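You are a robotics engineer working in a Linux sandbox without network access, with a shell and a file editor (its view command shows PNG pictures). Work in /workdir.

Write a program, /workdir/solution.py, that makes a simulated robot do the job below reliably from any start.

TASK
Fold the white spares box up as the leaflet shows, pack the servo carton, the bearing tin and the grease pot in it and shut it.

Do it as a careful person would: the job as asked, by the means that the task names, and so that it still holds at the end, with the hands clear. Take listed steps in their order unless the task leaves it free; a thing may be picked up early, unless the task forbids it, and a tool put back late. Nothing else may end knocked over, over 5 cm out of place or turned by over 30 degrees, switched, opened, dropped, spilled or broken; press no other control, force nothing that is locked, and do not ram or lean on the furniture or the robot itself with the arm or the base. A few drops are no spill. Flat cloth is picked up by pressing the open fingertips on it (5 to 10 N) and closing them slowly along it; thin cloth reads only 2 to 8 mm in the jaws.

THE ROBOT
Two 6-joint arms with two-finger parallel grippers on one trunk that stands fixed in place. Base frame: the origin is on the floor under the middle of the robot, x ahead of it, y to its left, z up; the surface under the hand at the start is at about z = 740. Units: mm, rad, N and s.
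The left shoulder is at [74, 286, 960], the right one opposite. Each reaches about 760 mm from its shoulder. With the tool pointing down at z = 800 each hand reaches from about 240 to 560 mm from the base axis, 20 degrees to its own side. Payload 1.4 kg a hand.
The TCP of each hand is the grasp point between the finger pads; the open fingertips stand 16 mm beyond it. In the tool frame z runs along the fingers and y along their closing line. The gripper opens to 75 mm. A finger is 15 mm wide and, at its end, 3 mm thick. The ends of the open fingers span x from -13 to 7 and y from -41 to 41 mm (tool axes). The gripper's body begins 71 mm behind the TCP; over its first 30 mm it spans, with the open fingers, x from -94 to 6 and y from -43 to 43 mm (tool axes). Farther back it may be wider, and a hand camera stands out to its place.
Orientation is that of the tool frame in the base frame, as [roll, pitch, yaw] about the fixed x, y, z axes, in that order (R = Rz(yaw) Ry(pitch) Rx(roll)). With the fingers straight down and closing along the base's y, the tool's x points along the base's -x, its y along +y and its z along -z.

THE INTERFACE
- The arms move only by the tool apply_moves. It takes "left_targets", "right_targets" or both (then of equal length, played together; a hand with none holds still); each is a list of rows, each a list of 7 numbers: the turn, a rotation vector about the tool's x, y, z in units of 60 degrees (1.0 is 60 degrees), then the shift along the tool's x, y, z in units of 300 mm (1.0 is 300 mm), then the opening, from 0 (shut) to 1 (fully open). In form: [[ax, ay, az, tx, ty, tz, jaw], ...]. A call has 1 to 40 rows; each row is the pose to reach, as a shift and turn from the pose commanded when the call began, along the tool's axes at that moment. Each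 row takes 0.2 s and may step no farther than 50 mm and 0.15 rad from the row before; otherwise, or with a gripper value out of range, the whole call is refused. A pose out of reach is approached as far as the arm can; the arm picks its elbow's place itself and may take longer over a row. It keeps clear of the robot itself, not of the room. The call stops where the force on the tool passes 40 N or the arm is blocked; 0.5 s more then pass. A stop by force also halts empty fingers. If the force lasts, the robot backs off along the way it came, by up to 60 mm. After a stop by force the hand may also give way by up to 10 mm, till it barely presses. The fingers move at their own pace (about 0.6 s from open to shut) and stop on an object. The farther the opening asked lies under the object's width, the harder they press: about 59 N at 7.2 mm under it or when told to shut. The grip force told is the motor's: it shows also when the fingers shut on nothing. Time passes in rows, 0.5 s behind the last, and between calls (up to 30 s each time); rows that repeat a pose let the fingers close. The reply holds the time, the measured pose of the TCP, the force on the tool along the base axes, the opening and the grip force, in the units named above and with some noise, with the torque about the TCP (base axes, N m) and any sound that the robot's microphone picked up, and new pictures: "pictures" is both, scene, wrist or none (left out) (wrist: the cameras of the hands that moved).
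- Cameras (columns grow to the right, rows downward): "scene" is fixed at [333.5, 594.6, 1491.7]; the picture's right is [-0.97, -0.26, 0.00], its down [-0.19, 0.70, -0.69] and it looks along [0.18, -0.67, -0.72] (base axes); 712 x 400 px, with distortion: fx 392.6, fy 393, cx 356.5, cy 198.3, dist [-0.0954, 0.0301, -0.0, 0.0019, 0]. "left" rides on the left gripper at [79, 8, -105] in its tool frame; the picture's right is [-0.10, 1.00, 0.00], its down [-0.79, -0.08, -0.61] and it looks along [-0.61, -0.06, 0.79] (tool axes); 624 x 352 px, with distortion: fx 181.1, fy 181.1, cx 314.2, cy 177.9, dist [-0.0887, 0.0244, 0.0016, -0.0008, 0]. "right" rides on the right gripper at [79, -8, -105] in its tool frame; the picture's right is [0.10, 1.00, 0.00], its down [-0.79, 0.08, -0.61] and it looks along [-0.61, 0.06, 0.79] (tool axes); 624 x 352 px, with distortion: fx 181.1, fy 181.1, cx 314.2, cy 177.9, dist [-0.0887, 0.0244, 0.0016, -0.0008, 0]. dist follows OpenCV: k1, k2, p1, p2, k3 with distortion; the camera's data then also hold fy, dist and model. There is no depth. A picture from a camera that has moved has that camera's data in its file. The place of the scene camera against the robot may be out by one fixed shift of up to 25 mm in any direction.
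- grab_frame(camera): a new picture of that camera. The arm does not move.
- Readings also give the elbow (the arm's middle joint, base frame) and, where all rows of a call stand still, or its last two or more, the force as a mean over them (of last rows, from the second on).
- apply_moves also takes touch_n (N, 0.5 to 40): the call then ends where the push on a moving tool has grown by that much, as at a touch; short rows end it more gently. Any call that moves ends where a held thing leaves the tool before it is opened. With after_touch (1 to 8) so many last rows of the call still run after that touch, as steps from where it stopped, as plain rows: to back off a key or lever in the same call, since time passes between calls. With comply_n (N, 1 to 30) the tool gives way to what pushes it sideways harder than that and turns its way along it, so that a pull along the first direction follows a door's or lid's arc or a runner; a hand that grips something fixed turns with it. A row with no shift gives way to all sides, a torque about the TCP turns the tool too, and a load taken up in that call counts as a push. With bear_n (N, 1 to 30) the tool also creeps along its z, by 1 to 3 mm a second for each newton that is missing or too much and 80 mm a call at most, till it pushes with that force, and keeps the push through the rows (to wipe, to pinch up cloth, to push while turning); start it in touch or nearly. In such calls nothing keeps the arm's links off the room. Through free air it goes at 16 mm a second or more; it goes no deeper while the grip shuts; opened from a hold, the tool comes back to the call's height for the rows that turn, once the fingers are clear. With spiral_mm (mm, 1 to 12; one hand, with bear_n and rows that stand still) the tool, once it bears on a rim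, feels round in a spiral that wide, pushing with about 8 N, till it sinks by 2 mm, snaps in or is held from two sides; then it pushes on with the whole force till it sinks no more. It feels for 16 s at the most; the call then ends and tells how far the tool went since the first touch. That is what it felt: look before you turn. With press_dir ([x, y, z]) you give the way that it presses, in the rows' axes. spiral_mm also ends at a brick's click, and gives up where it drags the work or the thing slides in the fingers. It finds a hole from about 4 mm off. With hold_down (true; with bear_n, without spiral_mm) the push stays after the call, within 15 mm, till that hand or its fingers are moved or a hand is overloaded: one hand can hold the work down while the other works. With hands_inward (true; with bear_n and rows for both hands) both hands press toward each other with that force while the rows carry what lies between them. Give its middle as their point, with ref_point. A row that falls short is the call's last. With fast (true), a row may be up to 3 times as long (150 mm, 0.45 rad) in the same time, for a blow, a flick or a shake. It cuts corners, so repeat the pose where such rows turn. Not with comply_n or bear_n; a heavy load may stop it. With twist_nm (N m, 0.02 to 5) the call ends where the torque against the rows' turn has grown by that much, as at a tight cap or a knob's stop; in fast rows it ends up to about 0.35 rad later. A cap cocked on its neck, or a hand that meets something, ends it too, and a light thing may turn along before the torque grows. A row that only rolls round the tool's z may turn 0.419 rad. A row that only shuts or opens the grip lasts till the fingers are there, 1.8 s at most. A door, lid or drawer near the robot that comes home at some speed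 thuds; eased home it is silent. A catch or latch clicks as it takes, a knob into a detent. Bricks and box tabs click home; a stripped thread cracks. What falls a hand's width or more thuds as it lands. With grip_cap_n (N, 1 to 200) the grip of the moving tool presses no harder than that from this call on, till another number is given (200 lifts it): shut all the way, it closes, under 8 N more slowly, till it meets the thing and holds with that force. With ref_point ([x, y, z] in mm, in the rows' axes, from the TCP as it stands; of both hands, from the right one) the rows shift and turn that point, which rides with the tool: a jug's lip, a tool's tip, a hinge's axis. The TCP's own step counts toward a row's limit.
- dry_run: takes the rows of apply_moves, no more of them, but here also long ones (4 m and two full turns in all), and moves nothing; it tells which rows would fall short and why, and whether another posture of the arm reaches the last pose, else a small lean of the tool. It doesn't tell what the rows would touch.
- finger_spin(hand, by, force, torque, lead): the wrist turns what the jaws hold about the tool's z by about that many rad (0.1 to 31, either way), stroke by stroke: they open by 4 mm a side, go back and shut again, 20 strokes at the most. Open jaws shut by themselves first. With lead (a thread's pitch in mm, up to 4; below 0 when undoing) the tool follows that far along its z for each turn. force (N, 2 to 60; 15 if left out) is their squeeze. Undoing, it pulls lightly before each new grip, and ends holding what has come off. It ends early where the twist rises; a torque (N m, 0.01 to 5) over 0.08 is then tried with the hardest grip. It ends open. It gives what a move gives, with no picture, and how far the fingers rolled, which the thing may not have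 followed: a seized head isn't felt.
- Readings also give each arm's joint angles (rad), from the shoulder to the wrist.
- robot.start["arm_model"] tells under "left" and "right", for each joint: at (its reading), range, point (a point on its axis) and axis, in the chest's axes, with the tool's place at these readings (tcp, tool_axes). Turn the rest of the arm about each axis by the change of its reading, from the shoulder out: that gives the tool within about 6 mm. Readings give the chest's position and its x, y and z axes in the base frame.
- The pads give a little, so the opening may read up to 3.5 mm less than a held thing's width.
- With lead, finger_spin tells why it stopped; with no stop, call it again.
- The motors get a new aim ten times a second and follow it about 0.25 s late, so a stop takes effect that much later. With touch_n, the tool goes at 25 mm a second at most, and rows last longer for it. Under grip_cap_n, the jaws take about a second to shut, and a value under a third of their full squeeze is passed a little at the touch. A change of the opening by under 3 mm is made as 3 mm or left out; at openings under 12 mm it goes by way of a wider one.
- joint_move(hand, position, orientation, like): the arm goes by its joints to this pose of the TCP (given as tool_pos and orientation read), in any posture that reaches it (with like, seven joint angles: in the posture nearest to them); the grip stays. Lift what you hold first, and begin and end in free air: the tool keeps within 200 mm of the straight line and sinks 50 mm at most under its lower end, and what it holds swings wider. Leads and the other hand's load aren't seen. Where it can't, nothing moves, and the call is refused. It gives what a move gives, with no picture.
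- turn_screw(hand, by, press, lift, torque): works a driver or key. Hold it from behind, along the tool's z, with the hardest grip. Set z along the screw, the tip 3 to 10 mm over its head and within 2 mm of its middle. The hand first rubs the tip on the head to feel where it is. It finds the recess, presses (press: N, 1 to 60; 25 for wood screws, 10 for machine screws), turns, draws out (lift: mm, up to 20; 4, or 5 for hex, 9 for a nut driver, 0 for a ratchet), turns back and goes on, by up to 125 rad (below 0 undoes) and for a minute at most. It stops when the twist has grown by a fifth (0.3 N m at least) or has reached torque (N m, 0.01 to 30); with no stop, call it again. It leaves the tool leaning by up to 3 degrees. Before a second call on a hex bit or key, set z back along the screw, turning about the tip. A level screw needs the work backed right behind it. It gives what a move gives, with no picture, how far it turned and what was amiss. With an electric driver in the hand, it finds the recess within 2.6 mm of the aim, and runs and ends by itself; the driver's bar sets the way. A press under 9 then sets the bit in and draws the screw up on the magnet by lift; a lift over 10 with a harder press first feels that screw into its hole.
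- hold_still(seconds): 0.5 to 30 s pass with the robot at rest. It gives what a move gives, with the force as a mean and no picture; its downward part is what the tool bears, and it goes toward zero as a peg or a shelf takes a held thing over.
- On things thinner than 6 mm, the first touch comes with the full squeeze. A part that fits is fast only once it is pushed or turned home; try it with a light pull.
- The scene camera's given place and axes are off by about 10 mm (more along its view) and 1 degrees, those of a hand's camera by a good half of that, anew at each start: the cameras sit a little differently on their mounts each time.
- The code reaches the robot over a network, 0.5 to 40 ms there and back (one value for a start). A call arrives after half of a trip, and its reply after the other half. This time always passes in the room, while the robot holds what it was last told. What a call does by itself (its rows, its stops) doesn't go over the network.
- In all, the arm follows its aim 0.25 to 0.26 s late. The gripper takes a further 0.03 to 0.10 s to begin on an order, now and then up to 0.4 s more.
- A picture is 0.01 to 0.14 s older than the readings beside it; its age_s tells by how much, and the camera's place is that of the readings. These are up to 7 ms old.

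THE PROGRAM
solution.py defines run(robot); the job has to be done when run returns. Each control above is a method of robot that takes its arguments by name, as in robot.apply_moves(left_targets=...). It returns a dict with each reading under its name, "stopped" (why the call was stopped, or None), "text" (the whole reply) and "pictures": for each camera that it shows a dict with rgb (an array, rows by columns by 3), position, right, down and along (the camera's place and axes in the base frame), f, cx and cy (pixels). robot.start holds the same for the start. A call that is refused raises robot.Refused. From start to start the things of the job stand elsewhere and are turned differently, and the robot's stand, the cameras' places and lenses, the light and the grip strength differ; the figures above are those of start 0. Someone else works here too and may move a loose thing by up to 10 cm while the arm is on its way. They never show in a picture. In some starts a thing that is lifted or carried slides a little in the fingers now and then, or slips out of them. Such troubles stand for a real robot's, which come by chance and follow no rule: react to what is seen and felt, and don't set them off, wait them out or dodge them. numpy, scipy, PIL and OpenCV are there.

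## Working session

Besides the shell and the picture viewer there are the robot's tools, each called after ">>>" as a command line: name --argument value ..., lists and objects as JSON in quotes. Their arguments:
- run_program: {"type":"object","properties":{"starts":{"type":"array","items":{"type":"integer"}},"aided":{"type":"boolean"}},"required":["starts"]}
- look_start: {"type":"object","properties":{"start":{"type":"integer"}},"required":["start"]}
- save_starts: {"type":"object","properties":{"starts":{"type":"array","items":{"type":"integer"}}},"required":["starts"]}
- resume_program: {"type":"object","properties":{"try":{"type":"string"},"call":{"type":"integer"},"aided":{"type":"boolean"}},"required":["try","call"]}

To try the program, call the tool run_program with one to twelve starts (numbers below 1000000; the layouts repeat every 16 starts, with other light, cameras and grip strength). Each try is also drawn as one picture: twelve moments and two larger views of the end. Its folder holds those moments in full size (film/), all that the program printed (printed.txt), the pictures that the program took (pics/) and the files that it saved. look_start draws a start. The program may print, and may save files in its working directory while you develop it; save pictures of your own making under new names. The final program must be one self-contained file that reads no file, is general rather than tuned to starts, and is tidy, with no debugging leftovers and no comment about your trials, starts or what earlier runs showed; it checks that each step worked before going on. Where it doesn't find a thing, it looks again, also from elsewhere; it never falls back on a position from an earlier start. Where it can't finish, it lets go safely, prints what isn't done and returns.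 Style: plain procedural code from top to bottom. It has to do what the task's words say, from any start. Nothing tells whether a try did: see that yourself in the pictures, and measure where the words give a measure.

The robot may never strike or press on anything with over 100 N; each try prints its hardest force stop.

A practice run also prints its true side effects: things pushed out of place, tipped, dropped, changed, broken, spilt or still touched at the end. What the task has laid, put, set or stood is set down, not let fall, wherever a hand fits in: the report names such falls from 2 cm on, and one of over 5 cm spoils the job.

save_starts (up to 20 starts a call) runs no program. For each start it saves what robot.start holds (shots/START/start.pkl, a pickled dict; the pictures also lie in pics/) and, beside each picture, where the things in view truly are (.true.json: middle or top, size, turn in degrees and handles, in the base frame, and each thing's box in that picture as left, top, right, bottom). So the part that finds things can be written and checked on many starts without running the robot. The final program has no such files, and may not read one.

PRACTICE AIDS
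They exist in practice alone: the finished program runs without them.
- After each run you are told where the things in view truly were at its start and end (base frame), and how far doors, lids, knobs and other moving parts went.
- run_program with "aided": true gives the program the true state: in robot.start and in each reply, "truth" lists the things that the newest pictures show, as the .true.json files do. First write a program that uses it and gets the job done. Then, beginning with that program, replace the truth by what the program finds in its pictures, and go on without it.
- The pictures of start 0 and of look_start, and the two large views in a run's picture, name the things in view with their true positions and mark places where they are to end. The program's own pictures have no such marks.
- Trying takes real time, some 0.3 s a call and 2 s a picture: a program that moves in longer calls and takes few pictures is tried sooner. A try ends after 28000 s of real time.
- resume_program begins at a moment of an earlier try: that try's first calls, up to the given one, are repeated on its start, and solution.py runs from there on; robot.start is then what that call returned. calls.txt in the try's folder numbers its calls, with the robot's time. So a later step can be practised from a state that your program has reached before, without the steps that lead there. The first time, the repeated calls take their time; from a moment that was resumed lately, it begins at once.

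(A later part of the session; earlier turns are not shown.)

```bash
cd /workdir; cat src/c_poses.py src/d_ready.py
```

```text
# ---------------------------------------------------------- poses about the box
# These are given in the box frame with x away from the robot while the box lies flat.  Where
# the lid points to the right, everything is mirrored and the hands change roles.

def plan_frame(place=None):
    x, y, yaw = S["x"][PLACE] if place is None else place
    return vec(x, y, TABLE), rot(UP * yaw) @ np.diag([S["mirror"], 1, 1])


def placed(tip, tool, jaw, force=(0, 0, 0), frame=None):
    origin, axes = frame or plan_frame()
    return origin + axes @ tip, axes @ tool * vec(1, S["mirror"], 1), jaw, axes @ vec(*force)


def at(x, y, z, heading, lean=(0, 0), jaw=0.0, force=(0, 0, 0), pad=0, frame=None):
    """A hand's pose; with pad (1 or -1) the place is that of one finger."""
    tool = tool_axes(heading, lean)
    return placed(vec(x, y, z) - tool[:, 1] * pad * jaw / 2, tool, jaw, force, frame)


def fingers(hand, pad=0):
    """Where a hand's fingertips are in the box frame; with pad, one of them."""
    (tip, tool), (origin, axes) = hand_pose(hand), plan_frame()
    return (tip + tool[:, 1] * pad * S["mirror"] * opening(hand) / 2 - origin) @ axes


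def opening(hand):
    return S["reply"][hand + "_opening"]


def panel(name, side):
    """The name of the far (1) or near (-1) one of a pair of panels."""
    return name + ("+" if side * S["mirror"] > 0 else "-")


def table_place(x, y, degrees):
    """A place for the box, mirrored if need be."""
    return vec(x, y * S["mirror"], np.radians(90 + (degrees - 90) * S["mirror"]))


def way_to(goal, start=None):
    change = goal - (S["x"][PLACE] if start is None else start)
    return vec(*change[:2], wrap(change[2]))


def lies_at(goal, shift, degrees):
    change = way_to(goal)
    return np.hypot(*change[:2]) < shift and abs(change[2]) < np.radians(degrees)


def bearing(hand, point):
    """The direction (degrees) and distance of a point from an arm's foot."""
    out = point[:2] - S["model"][hand]["points"][0, :2]
    return np.degrees(np.arctan2(out[1], out[0])), np.linalg.norm(out)


def over(hand, x, y, z, turn=0.0, lean=(0, 0), jaw=JAW):
    """A pose over a point of the table that comes easily to the arm."""
    return vec(x, y, TABLE + z), tool_axes(bearing(hand, vec(x, y))[0] + turn, lean), jaw, np.zeros(3)


def raised(pose, height, jaw=None):
    """The pose at another height over the table, with no force."""
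    return vec(*pose[0][:2], TABLE + height), pose[1], pose[2] if jaw is None else jaw, np.zeros(3)


def park(*hands):
    travel({hand: [over(hand, 330, 340 * SIDE[hand], 170)] for hand in hands})


def lift_off(*hands, height=85):
    """Stop pushing and go straight up."""
    move({hand: [(*aimed_pose(hand)[:3], np.zeros(3)), raised(aimed_pose(hand), height)] for hand in hands})


def let_go(hand, height=85):
    move({hand: [(*aimed_pose(hand)[:2], 30, np.zeros(3))]}, rest=2, grip_cap_n=200)
    lift_off(hand, height=height)


def withdraw():
    """Whatever the hands were doing: slacken, open them a little and take them up."""
    for hand in HANDS:
        for _ in range(2):
            try:
                tip, tool = hand_pose(hand)
                move({hand: [(tip, tool, min(opening(hand) + 14, JAW), np.zeros(3))]}, rest=2, grip_cap_n=200)
                lift_off(hand, height=max(tip[2] - TABLE + 45, 125))
                break
            except Trouble:
                resync(hand)


def hold(hand, x, y, heading, lean):
    """Press a flat panel to the table with closed fingers."""
    pose = at(x, y, CARD + 1, heading, lean, 0, (0, 0, -16))
    travel({hand: [raised(pose, 85)]})
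    move({hand: [raised(pose, 10), raised(pose, -3), raised(pose, -4), pose]})


def steer(hand, poses, within=4.0, tries=3):
    """Follow poses against a load, adding the force that each miss shows to be lacking."""
    extra = np.zeros(3)
    for tip, tool, jaw, force in poses:
        for _ in range(tries):
            move({hand: [(tip, tool, jaw, force + extra)]}, step=8, rest=1)
            miss = tip - hand_pose(hand)[0]
            now, _, axes, points = forward(hand, S["aim"][hand])
            levers = np.cross(axes, now - points)
            tsay("  miss %s F%s j%.0f" % (ints(miss @ plan_frame()[1]), ints((force + extra) @ plan_frame()[1]), opening(hand)))  #D
            extra = extra + 0.8 * np.linalg.solve(levers.T @ (levers / STIFFNESS[:, None]), miss)
            extra *= min(1.0, 5 / (np.linalg.norm(extra) + 1e-9))
            if np.linalg.norm(miss) < within:
                break


# ------------------------------------------------------- looking and checking

def viewpoint(hand, higher=0):
    """The pose from which a hand looks at the box in the present stage of the job."""
    lid_hand, front_hand = {
        "body": ((10, 150, 120, 0, (0, -12)), (10, -150, 125, 0, (0, 12))),
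        "lid": ((20, 230, 120, 0, (0, -12)), (10, -110, 125, 0, (0, 12))),
        "open": ((-40, 330, 200, 0, (0, -15)), (20, -110, 135, 0, (0, 12))),
        "turned": ((-170, -10, 170, 75, (12, 0)), (170, -30, 170, 90, (-12, 0)))}[S["stage"]]
    pose = at(*(lid_hand if hand == S["hands"][0] else front_hand), JAW)
    return raised(pose, pose[0][2] - TABLE + higher)


def matched(found):
    return found[2] > max(100, 0.42 * found[3])


def observe():
    """Take both hands back and find how the box lies and is folded; look from farther off if it is not there."""
    loosen_box(3, 1.5)
    for higher in (0, 90):
        travel({hand: [viewpoint(hand, higher)] for hand in HANDS})
        shots = [snap(camera) for camera in HANDS + ("scene",) * (higher > 0)]
        found = fit(shots)
        if not matched(found):
            loosen_box(60, 20)
            found = max([fit(shots, find_box(shot, range(-45, 46, 5))) for shot in shots], key=lambda found: found[2])
        found = judge(found)  #D
        if matched(found):
            S["x"], S["cov"] = found[:2]
            return
        for name in CREASES:
            expect(name, fold(name), 10 * (fold(name) > 10 or "ear" not in name))
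    raise Trouble("the box was not found again")


def persist(aim, done, step, *arguments, tries=5):
    """Repeat a step until the pictures show that its aim is reached."""
    S["tag"] = aim  #D
    for _ in range(tries):
        if done():
            return checkpoint(aim)  #D
            return
        try:
            step(*arguments)
        except (Trouble, S["robot"].Refused) as trouble:
            print("While trying to %s: %s" % (aim, trouble))
            mishap(trouble)  #D
            withdraw()
            loosen_box(15, 5)
        observe()
    if not done():
        raise Trouble("could not " + aim)
    checkpoint(aim)  #D


# --------------------------------------------------------------- getting ready

def measure(shot):
    """Learn a camera's and its arm's errors from a picture of the flat blank."""
    fresh = shot["camera"] not in S["white"]
    tips = find_fingertips(shot) if fresh and shot["camera"] != "scene" else None
    if tips is not None:
        fit_mount(shot, tips)
    for searching in (True,) if fresh else (False, True):
        prior, cov = belief()
        start = prior.copy()
        if searching:
            start[PLACE] = find_box(shot, range(-44, 45, 4) if S["white"] else range(-180, 180, 4))
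        if searching and (not fresh or np.abs(start - prior)[PLACE].max() > 55):
            prior[PLACE] = start[PLACE]
            cov[PLACE, PLACE] += np.square([60, 60, 0.3])
        x, cov, matches, points = refine([shot], start, prior, cov, (24, 16, 10, 6, 4, 3, 3))
        note("fit", None, x=x); say("  measure", shot["camera"][0], searching, tips is not None, matches, points, ints(x[PLACE] * (1, 1, 57.3)))  #D
        if matches > max(60, 0.55 * points):
            S["x"], S["cov"] = x, cov
            if fresh:
                learn_white(shot)
            return True
    return False


def find_blank(robot):
    """Find the flat blank in the scene camera's picture, and plan where to work on it."""
    shot = develop(dict(robot.start["pictures"]["scene"], camera="scene", jaws={hand: opening(hand) for hand in HANDS},
                        joints={hand: read_joints(hand) for hand in HANDS}))
    for hand in HANDS:
        resync(hand)
    if not measure(shot):
        park(*HANDS)
        shot = snap("scene")
        if not measure(shot):
            raise Trouble("the flat box was not found")
    S["mirror"] = 1 if np.cos(S["x"][BOX + 5]) > 0 else -1
    S["hands"], S["stage"] = HANDS[::S["mirror"]], "body"
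    nearest, farthest = blank_points(S["x"][PLACE])[:, 0].min(), free_depth(shot)
    S["body place"] = table_place(min(max(380, nearest + 100), 405, farthest - 180), 30, 20)
    S["lid place"] = table_place(min(max(385, nearest + 100), 405, farthest - 150), -60, 0)
    S["shut place"] = table_place(min(420, farthest - 105), -10, -80)
    say("plan", ints(vec(nearest, farthest)), [ints(S[k + " place"] * (1, 1, 57.3)) for k in ("body", "lid", "shut")])  #D


def blank_points(place):
    """Points all over the flat blank, lying at a place."""
    points = np.vstack([EDGE_PLACE, corners((-45, 0, 45), range(-140, 260, 40), (0,))])
    return (points @ rot(UP * place[2]).T)[:, :2] + place[:2]


def meet_blank():
    """Let both hand cameras find the blank."""
    for higher in (30, 80, 130):
        middle = blank_points(S["x"][PLACE]).mean(0)
        travel({hand: [over(hand, max(middle[0], 350), middle[1] + 150 * SIDE[hand], 130 + higher)] for hand in HANDS})
        if all([measure(shot) for shot in [snap(hand) for hand in HANDS]]):
            return
    raise Trouble("the hand cameras do not find the flat box")


def survey(views):
    """Look at the flat blank from some sides, to learn where the hands truly are."""
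    for hand, other in (HANDS, HANDS[::-1]):
        park(other)
        for x, y, z, turn, lean in views:
            side, (box_x, box_y) = SIDE[hand], S["x"][PLACE[:2]]
            travel({hand: [over(hand, max(box_x, 350) + x, box_y + y * side, z, turn * side, (0, lean * side))]})
            measure(snap(hand))


def drag_blank():
    """Slide the flat blank to its place with a fingertip of each hand on it."""
    start, change, spots = S["x"][PLACE], way_to(S["body place"]), {}
    for hand, y in zip(S["hands"], (200, -155)):
        middle = at(0, y, 0, 0, frame=plan_frame(start + change / 2))[0]
        spots[hand] = (np.clip(400 - middle[0], -55, 55), y)

    def pose(hand, share, z, force=0.0, pull=0.0):
        point, ahead = (at(*spots[hand], z, 0, frame=plan_frame(start + f * change))[0] for f in (share, share + 0.01))
        return (*over(hand, *point[:2], z, jaw=0)[:3], pull * unit(ahead - point) - force * UP)

    travel({hand: [pose(hand, 0, 60)] for hand in HANDS})
    move({hand: [pose(hand, 0, 10), pose(hand, 0, CARD - 2, 6)] for hand in HANDS}, rest=1)
    move({hand: [pose(hand, f, CARD - 2, 6, 2.5) for f in (0.03, 0.25, 0.5, 0.75, 1)] for hand in HANDS}, step=14, rest=1)
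    lift_off(*HANDS, height=60)
    S["x"][PLACE] = start + change
    loosen_box(12, 4)


def settle_blank():
    """Bring the blank to its place, and finish measuring the arms there."""
    for _ in range(5):
        if lies_at(S["body place"], 14, 4):
            survey([(-10, 0, 150, 0, 0), (40, 20, 70, 40, 0), (-20, -50, 70, -50, -15), (20, 40, 90, 70, -20)])
        if lies_at(S["body place"], 18, 5):
            S["cov"][:BOX], S["cov"][:, :BOX] = 0, 0
            S["cov"][range(BOX), range(BOX)] = 1e-10
            return
        try:
            drag_blank()
        except Trouble as trouble:
            mishap(trouble)  #D
            withdraw()
        meet_blank()
    raise Trouble("could not move the flat box to where the hands reach it")


# -------------------------------------------------------------- the three parts

def find_parts(names):
    """Look over the table with the right hand until these parts are found."""
    missing = list(names)
    for x, y in ((420, -230), (340, -140), (480, -320), (480, -110), (330, -330), (400, 20)):
        travel({"right": [over("right", x, y, 195)]})
        shot = snap("right")
        for name in list(missing):
            found = find_part(shot, name)
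            if found is not None:
                S["parts"][name] = found[0]
                missing.remove(name)
                spotted(name, found)  #D
        if not missing:
            return
    raise Trouble("the %s was not found" % missing[0])


def inside(name, margin=0.0):
    """Whether a part lies on the box's floor, clear of where the wings and the flap go."""
    origin, axes = plan_frame()
    x, y, _ = ((part_corners(name, S["parts"][name]) - origin) @ axes).T
    return np.abs(x).max() < 81 + margin and -54 - margin < y.min() and y.max() < 68 + margin


def grasp_for(name):
    """The pose round a part that comes easily to the arm and keeps clear of the chest and of other things."""
    x, y, yaw = S["parts"][name]
    length, width = PARTS[name][:2]
    ahead, boxed = bearing("right", vec(x, y))[0], S["stage"] == "turned" and inside(name, 25)
    others = np.vstack([part_corners(other, place) for other, place in S["parts"].items() if other != name])[:, :2]
    if S["stage"] == "turned":
        origin, axes = plan_frame()
        walls = EDGE_PLACE[EDGE_PANEL == 0] * vec(1, 0.95, 1) @ axes.T + origin
        others = np.vstack([others, walls[:, :2]])
    turns = np.arange(-90, 91, 15) if length == width else (np.degrees(yaw) - ahead + 90) % 180 - vec(270, 90, -90)
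    options = []
    for turn in turns[np.abs(turns) < 104]:
        for lean in (0, 12, 24)[:1 if x > 330 else 3]:
            pose = reachable("right", over("right", x, y, 4 + CARD * boxed, turn, -lean * way2(ahead + turn), width + (14 if boxed else 22)))
            q = joints_for("right", pose, home_joints("right", pose[0]))
            solid = np.vstack(arm_parts("right", q, pose[2])[:5])
            chest = np.maximum(solid[:, 0] - 160, solid[:, 2] - 872).min()
            spots = (pose[0] + corners((5, -8, -20, -40)[:3 + boxed], (-pose[2] / 2 - 3, pose[2] / 2 + 3), (0,)) @ pose[1].T)[:, :2]
            room = np.linalg.norm(spots[:, None] - others, axis=2).min()
            cost = abs(turn) / 90 + lean / 20 + 12 * abs(pose[1][2, 1]) + max(28 - chest, 0) / 3 + max(12 - room, 0) / 2
            options.append((cost, pose))
    return min(options, key=lambda option: option[0])[1]


def carry_part(name, point, heading, height):
    """Pick a part up, carry it just high enough and set it down at a point."""
    hand, width = "right", PARTS[name][1]
    for _ in range(4):
        before = S["parts"][name]
        travel({hand: [raised(grasp_for(name), 115, JAW), raised(grasp_for(name), 75, JAW)]})
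        found = find_part(snap(hand), name)
        if found is None:
            find_parts([name])
            continue
        S["parts"][name] = found[0]
        spotted(name, found)  #D
        if np.hypot(*(found[0] - before)[:2]) < 15:
            break
    tip, tool, jaw, _ = grasp = grasp_for(name)
    move({hand: [raised(grasp, 58), raised(grasp, 20), (tip, tool, jaw, -1.5 * UP)]}, step=20)
    move({hand: [(tip, tool, 0, -UP)]}, rest=5, grip_cap_n=30)
    low, held = hand_pose(hand)[0][2] - TABLE, opening(hand)
    say("  grasp", name, held, low, ints(hand_pose(hand)[0] - tip))  #D
    if abs(held - width + 1) > 5:
        raise Trouble("the fingers did not get the " + name)
    goal = (point + UP * low, about("z", heading - np.degrees(np.arctan2(-tool[1, 0], -tool[0, 0]))) @ tool, 0, -3 * UP)
    move({hand: [raised(grasp, low + height, 0), raised(goal, low + height), raised(goal, low + 12), goal]}, step=25, rest=1, slips=0)
    if opening(hand) < held - 6:
        raise Trouble("the %s slipped out" % name)
    move({hand: [(*goal[:2], held + 11, -UP)]}, rest=2, grip_cap_n=200)
    lift_off(hand, height=height + 30)
    S["parts"][name] = vec(*point[:2], np.radians(heading))


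def needed_room():
    """Points of the table that the box will pass over."""
    stops = [S["x"][PLACE], S["body place"], S["lid place"]] if S["stage"] == "body" else [S["x"][PLACE]]
    places = [a + f * way_to(b, a) for a, b in zip(stops, stops[1:]) for f in np.linspace(0, 1, 7)]
    body = [S[key][:2] + radius * way2(angle) for key in ("lid place", "shut place")
            for angle in range(0, 360, 10) for radius in (40, 90, 130)]
    return np.vstack([blank_points(place) for place in places + [S["shut place"]]] + [body])


def well_placed(point, room, margin):
    reach = bearing("right", point)[1]
    return point[0] > 320 - margin and reach < 485 + margin and np.linalg.norm(room - point[:2], axis=1).min() > 72 - margin


def put_aside(name):
    """Move a part to the nearest spot that the box will not cover and that the hand reaches well."""
    room, here = needed_room(), S["parts"][name][:2]
    others = np.array([place[:2] for other, place in S["parts"].items() if other != name])
    spots = [spot[:2] for spot in corners(range(330, 580, 10), range(-385, -150, 10), (0,))
             if well_placed(spot, room, 0) and np.linalg.norm(others - spot[:2], axis=1).min() > 76]
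    if not spots:
        raise Trouble("there is no free spot for the " + name)
    spot = min(spots, key=lambda spot: np.linalg.norm(spot - here))
    carry_part(name, vec(*spot, TABLE), bearing("right", spot)[0], 62 if S["stage"] == "turned" else 29)


def clear_table():
    """Move the parts out of the way of the folding."""
    park("left")
    for _ in range(7):
        find_parts(PARTS)
        room = needed_room()
        names = [name for name in PARTS if not well_placed(S["parts"][name], room, 12)]
        if not names:
            return
        try:
            for name in sorted(names, key=lambda name: S["parts"][name][1]):
                put_aside(name)
        except Trouble as trouble:
            print("While moving the parts aside:", trouble)
            mishap(trouble)  #D
            withdraw()
    raise Trouble("could not move the parts out of the way")


def check_packing():
    """Look into the box, and then over the table for what is not in it."""
    travel({"right": [at(15 * S["mirror"], 30, 150, 90 + 15 * S["mirror"], (0, 10), JAW)]})
    shot = snap("right")
    found = {name: find_part(shot, name) for name in PARTS}
    S["parts"].update({name: part[0] for name, part in found.items() if part is not None})
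    [spotted(name, part) for name, part in found.items() if part is not None]  #D
    if None in found.values():
        find_parts([name for name in PARTS if found[name] is None])


def pack():
    park("left")
    check_packing()
    for name, x, y in (("grease pot", 0, -22), ("bearing tin", -42, 20), ("servo carton", 42, 20)):
        if not inside(name):
            if not inside(name, 25) and not well_placed(S["parts"][name], np.zeros((1, 2)), 25):
                put_aside(name)
            carry_part(name, at(x * S["mirror"], y, CARD, 0)[0], np.degrees(S["x"][BOX + 5]) + 90, 62)
    check_packing()
```

```bash
cd /workdir; cat src/e_fold.py
```

```text
# -------------------------------------------------------------- folding the body

def nip(hand, crease, way, length, heading, lean):
    """Raise a flat panel a little: one finger presses behind its crease, the other grips its cut edge and tips it up."""
    way, axes = vec(*way, 0), plan_frame()[1]
    spin = np.cross(axes @ way, UP)

    def pose(inner, tilt, width, jaw, z=CARD, down=0.0, lift=0.0):
        c, s = way2(tilt)
        tip, tool, _, _ = at(*(vec(*crease, z + s * width / 2) + way * (inner + c * width / 2)), heading, lean)
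        return tip, rot(spin * np.radians(tilt)) @ tool, jaw, np.r_[-UP * down, spin * c * width / 2 * (down + 2 * lift)]

    inner = length + 8 - JAW
    travel({hand: [raised(pose(inner, -2, JAW, JAW), 75)]})
    move({hand: [pose(inner, -2, JAW, JAW, 12), pose(inner, -2, JAW, JAW), pose(inner, -2.3, JAW, JAW, CARD, 16, -6)]})
    move({hand: [pose(inner, -2.3, JAW - 8, 0, CARD, 16, -6)]}, rest=4, grip_cap_n=6)
    move({hand: [pose(inner, -2.3, JAW - 8, 0, CARD, 25, -6)]})
    move({hand: [pose(inner, -2.3, JAW - 8, 0, CARD, 25, -6)]}, rest=1, grip_cap_n=15)
    width = opening(hand)
    inner = min((fingers(hand, pad) - vec(*crease, 0)) @ way for pad in (-1, 1))
    tsay("  shut w%.1f in%.1f F%s" % (width, inner, ints(S["reply"][hand + "_force"] @ axes)))  #D
    if width > length:
        edges = [length * way2(degrees) + vec(width - length, -CARD) for degrees in (15, 30, 44)]
        move({hand: [pose(inner, np.degrees(np.arctan2(up, out)), np.hypot(up, out), 0, CARD, 25, 5) for out, up in edges]}, step=6)
        tsay("  up w%.1f" % opening(hand))  #D
    move({hand: [(*aimed_pose(hand)[:2], JAW, np.zeros(3))]}, grip_cap_n=200)
    lift_off(hand, height=75)


def bend_over(hand, other, name, crease, way, length, heading, lean, moment, end, seconds=0):
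    """Get under a panel's raised edge and bend it to an angle from which it springs back to about upright."""
    way, lever, angle = vec(*way, 0), length - 15, fold(name)
    edge, below = length * way2(angle) - vec(0, 3)

    def pose(out, z, inward=0.0, up=0.0):
        return at(*(vec(*crease, z) + way * out), heading, lean, 0, UP * up - way * inward)

    def finger():
        place = fingers(hand) - vec(*crease, 0)
        return place @ way, place[2]

    def spot(degrees):
        c, s = way2(degrees)
        if degrees < 90:
            return off + length * c, max(length * s - np.interp(degrees, (72, 90), (below, 15)), 3)
        return off + lever * c, lever * s + 1.5 - 1.5 * c

    def push(degrees, effort):
        c, s = way2(degrees)
        reach, along = np.interp(degrees, (75, 95), (length, lever)), np.interp(degrees, (35, 70), (2.5, 0.7))
        return effort / reach * vec(s, c) + along * vec(c, -s)

    def go(goal):
        tip, tool, jaw, force = aimed_pose(other)
        move({hand: [goal], other: [(tip, tool, jaw, force[:3] * UP - goal[3] * vec(0.5, 0.5, 0))]}, step=8, rest=1)

    expect(name, 0.6 * (end - 12), 35)
    travel({hand: [pose(max(edge, 0) + 16, 75)]})
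    move({hand: [pose(max(edge, 0) + 16, 3), pose(edge, 3, 2.5)]}, step=10, rest=1)
    off = np.clip(finger()[0] - edge, -3, 7)
    tsay("  touch %s off %.1f" % (ints(finger()), off))  #D
    effort, aim, lift = 0.45 * moment, angle, 0.0
    for _ in range(20):
        aim = min(max(angle + 18, aim), end)
        go(pose(*spot(aim), *push((angle + aim) / 2, effort) + vec(0, lift)))
        out, z = finger() - vec(off, 0)
        angle = np.degrees(max(np.arccos(np.clip(out / length, -1, 1)) * (out > 0), np.arctan2(z - 1.5, out) % (2 * np.pi)))
        tsay("  aim %.0f m%.0f l%.1f got %.0f %s" % (aim, effort, lift, angle, ints([out, z])))  #D
        if angle > end - 6 or np.hypot(out, z) > length + 4:
            break
        if 30 < angle < 70:
            below = np.clip(length * way2(angle)[1] - z, 9, 16)
        effort = np.clip(effort + 1.6 * (aim - angle - 4), 0.3 * moment, 1.5 * moment)
        lift = np.clip(lift + 0.2 * (spot(aim)[1] - z), -3, 4) if angle < 60 else lift / 2
    if seconds:
        S["robot"].hold_still(seconds=seconds)
    go(pose(*spot(min(angle, end))))
    move({hand: [pose(*spot(a)) for a in (130, 90) if a < angle]
          + [pose(spot(min(angle, 60))[0] + 8, spot(min(angle, 90))[1]), pose(edge + 8 if angle < 90 else off + 28, 80)]}, step=10)
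    travel({hand: [viewpoint(hand)]})
    lift_off(other)


def fold_side(side):
    hand, other = S["hands"][::side]
    name, crease, way, heading = panel("side", side), (91.5 * side, 0), (side, 0), -90 * side
    if fold(name) < 13:
        expect(name, 17, 15)
        nip(hand, crease, way, 50.5, heading, (0, -10 if side > 0 else 15))
    else:
        hold(other, -55 * side, -15 * side, -70, (14 * side, 12 * side))
        bend_over(hand, other, name, crease, way, 50.5, heading, (-8 * side, -12 * side), 240, 152)


def fold_ear(hand, side, end):
    """Start an ear with a twist between the fingers, which spares its wall, and push it round."""
    name, wall = panel("back ear" if end > 0 else "front ear", side), panel("side", side)
    hinge, angle = 91.5 + 42 / np.tan(np.radians(fold(wall))), fold(name)
    first = -85 if side < 0 and end < 0 else -90 * end
    pad = side * np.sign(tool_axes(first)[0, 1])

    def pose(degrees, force=0.0, jaw=36, lever=47, z=33, pad=pad):
        c, s = way2(degrees)
        return at((hinge - lever * s) * side, (70.7 + lever * c) * end, z, first + side * end * min(1.25 * degrees, 65),
                  (0, -8 * end), jaw, (-force * side * c, -force * end * s, 0), pad)

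    expect(name, 75, 35)
    expect(wall, fold(wall), 7)
    if angle < 40:
        travel({hand: [pose(angle, 0, 54, 38, 85, 0)]})
        move({hand: [pose(angle, 0, 54, 38, pad=0)]})
        move({hand: [pose(angle, 0, 9, 38, pad=0)] * 3 + [pose(a, 0, 9, 38, pad=0) for a in np.linspace(angle, 52, 4)]}, step=12, rest=1)
        tsay("  twisted")  #D
        move({hand: [pose(56, 1.2, 9, 40), pose(62, 1.2, 22, 43), pose(68, 1.2)]}, step=6)
    else:
        travel({hand: [pose(angle - 20, z=85)]})
        move({hand: [pose(angle - 20), pose(68, 1.2)]}, step=15)
    angle, effort = 68, 1.2
    for _ in range(10):
        aim = min(angle + 24, 130)
        move({hand: [pose(aim, effort)]}, step=10, rest=1)
        x, y, _ = fingers(hand, pad)
        angle = np.degrees(np.arctan2(hinge - x * side, y * end - 70.7)) % 360
        tsay("    aim %.0f got %.0f effort %.1f" % (aim, angle, effort))  #D
        if angle > 125:
            break
        effort = np.clip(effort + 0.064 * (aim - angle), 0, 3)
    move({hand: [pose(120), pose(95), pose(65), pose(65, z=85)]})


def ear_angles(end):
    return [fold(panel("back ear" if end > 0 else "front ear", side)) for side in (-1, 1)]


def fold_ears(end):
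    hand, other = S["hands"][::end]
    hold(other, -12, -45 * end, 0, (0, 28 * end))
    for side, angle in zip((-1, 1), ear_angles(end)):
        if angle < 62:
            fold_ear(hand, side, end)
    travel({hand: [viewpoint(hand)]})
    lift_off(other)


def front_chain(front, top, inner, length):
    """Where (y, z) a point of the inner wall lies for these folds."""
    return vec(-74.1, 1.5) + vec(-1, 1) * (50.9 * way2(front) + 7 * way2(front + top) + length * way2(front + top + inner))


def curl():
    return fold("top") + fold("inner")


def raise_front():
    """Lift the free edge of the front, get under it, and swing the front wall up against the ears."""
    other, hand = S["hands"]
    y, z = front_chain(fold("front"), fold("top"), fold("inner"), 48.5)
    if z < 13:
        expect("top", 15, 15)
        expect("inner", 5, 6)
        return nip(hand, (-6, -125), (0, -1), 55.5, 0, (0, 0))

    def lifted(degrees):
        (c, s), lean = way2(degrees), np.interp(degrees, (20, 65), (28, 14))
        y, z = vec(-74.1 - 104 * c, 104 * s) + 18 * way2(lean - 90) - 2 * way2(lean)
        return at(-6, y, max(z, 3), 0, (0, lean), 0, (0, 3.7, 2 * c))

    hold(other, -14, 25, 0, (0, -25))
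    for name, degrees, spread in (("front", 51, 25), ("top", 34, 15), ("inner", 18, 7)):
        expect(name, degrees, spread)
    first = np.degrees(np.arctan2(z, -74.1 - y))
    travel({hand: [at(-6, y - 30, max(z + 20, 70), 0, (0, 28))]})
    move({hand: [at(-6, y - 22, max(z - 22, 3), 0, (0, 28)), at(-6, y + 2, max(z - 22, 3), 0, (0, 28), 0, (0, 1, 0))]}, step=12)
    steer(hand, [lifted(a) for a in (22, 35, 50, 65, 82, 97) if a > first], 7, 2)
    move({hand: [at(-6, y, z, 0, (0, 14)) for y, z in ((-80, 88), (-125, 85), (-135, 125))]}, step=15)
    lift_off(other)
    for side in (-1, 1):
        for name in (panel("side", side), panel("front ear", side)):
            expect(name, fold(name), 6)


def rolled():
    return fold("front") > 78 and curl() > 160


def roll_front():
    """Bend the inner wall over the ears and down, and squeeze it to the front wall so that its tabs find their slots."""
    other, hand = S["hands"]
    wall, bend = fold("front"), curl()

    def pose(wall, bend, forward, down, lean, jaw=None, off=0):
        y, z = front_chain(wall, 0.55 * bend, 0.45 * bend, 38) - (1.5 + off) * way2(90 - wall - bend)
        jaw = min(JAW, (y + 77) / way2(lean)[0]) if jaw is None else jaw
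        return at(-6, y, z, 0, (0, lean), jaw, (0, forward, -down), 1)

    def pinch(z, jaw, down):
        return at(-6, -76 + max(jaw, 6) / 2, z, 0, (0, 0), jaw, (0, 0, -down))

    hold(other, -14, 25, 0, (0, -25))
    first = pose(wall, bend, 0, 0, 25, 0, 15)
    for name, degrees, spread in (("front", 90, 6), ("top", 80, 6), ("inner", 99, 6)):
        expect(name, degrees, spread)
    S["rolling"] = True
    travel({hand: [raised(first, 130)]})
    move({hand: [first]})
    steer(hand, [pose(62, max(bend, 56), 0.7, 0.5, 22, 0), pose(76, max(bend, 64), 1, 1.5, 20, 40),
                 pose(82, max(bend, 78), 0, 3.5, 20, 72)], 4, 2)
    steer(hand, [pose(80, max(bend, 90), -2.5, 5.5, 20, 75), pose(81, max(bend, 105), -2, 6, 20, 72)], 3.5)
    steer(hand, [pose(84, 122, -2, 6, 15, 56), pose(87, 137, -2, 4.5, 10, 42), pose(89, 150, -1, 2.5, 5)], 4, 1)
    for z, jaw, down in ((15, 21, 2), (10, 15, 1), (9, 9.5, 0), (9, 9.5, 20), (9, 13, 10), (9, 25, 0)):
        move({hand: [pinch(z, jaw, down)]}, step=6, rest=2)
        tsay("  %s j%.1f g%.0f" % (ints(fingers(hand)), opening(hand), S["reply"][hand + "_grip_force"]))  #D
    lift_off(hand, other, height=75)
    press_tabs()
    for side in (-1, 1):
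        expect(panel("side", side), 89, 3)
        expect(panel("front ear", side), 90, 1)


def press_tabs():
    """Press on the rolled wall till its tabs click home."""
    hand = S["hands"][1]
    travel({hand: [at(-6, -71, 72, 0)]})
    for down in (5, 16, 25):
        move({hand: [at(-6, -71, 56, 0, (0, 0), 0, (0, 0, -down))]}, step=6, rest=2)
        tsay("  %s" % ints(fingers(hand)))  #D
    S["presses"] += 1
    lift_off(hand)


def pinch_front(x, down=0.0):
    """Take the rolled front wall between the fingers."""
    hand = S["hands"][1]
    travel({hand: [at(x, -70.6, 85, 0, (0, 0), 45)]})
    move({hand: [at(x, -70.6, 22, 0, (0, 0), 45)]})
    move({hand: [at(x, -70.6, 22, 0, (0, 0), 5)]}, rest=4)
    if not 5.5 < opening(hand) < 16:
        raise Trouble("the fingers did not get the front wall")
    if down:
        move({hand: [at(x, -70.6, 21, 0, (0, 0), 5, (0, 0, -down))]})


def press_ears():
    """Bend the back ears right round to their walls, so that they stay clear of the back crease."""
    hand, other = S["hands"]
    pinch_front(0, 10)
    for side, angle in zip((-1, 1), ear_angles(1)):
        def pose(degrees, force=0.0, z=30):
            c, s = way2(degrees)
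            return at((91.5 - 43 * s) * side, 70.7 + 43 * c, z, -90, (6 * side, -33), 0, (-force * side * c, -force * s, 0))

        if angle < 90:
            expect(panel("back ear", side), 95, 15)
            travel({hand: [pose(angle - 35, z=85)]})
            move({hand: [pose(angle - 35), pose(70, 0.3), pose(100, 1), pose(125, 1.6), pose(150, 2.2), pose(168, 3.5)]}, step=10, rest=20)
            tsay("  pressed %s" % ints(fingers(hand)))  #D
            move({hand: [pose(150), pose(120), pose(95), pose(70), pose(65, z=85)]}, step=15)
    travel({hand: [viewpoint(hand)]})
    let_go(other)


def slide_box(goal, x):
    """Slide and turn the box by its front wall."""
    hand, start, change = S["hands"][1], S["x"][PLACE], way_to(goal)
    pinch_front(x)
    loosen_box(12, 5)
    move({hand: [at(x, -70.6, 23, 0, (0, 0), 5, frame=plan_frame(start + f * change)) for f in np.linspace(0, 1, 5)]}, step=15, rest=1)
    S["x"][PLACE] = start + change
    let_go(hand)
```

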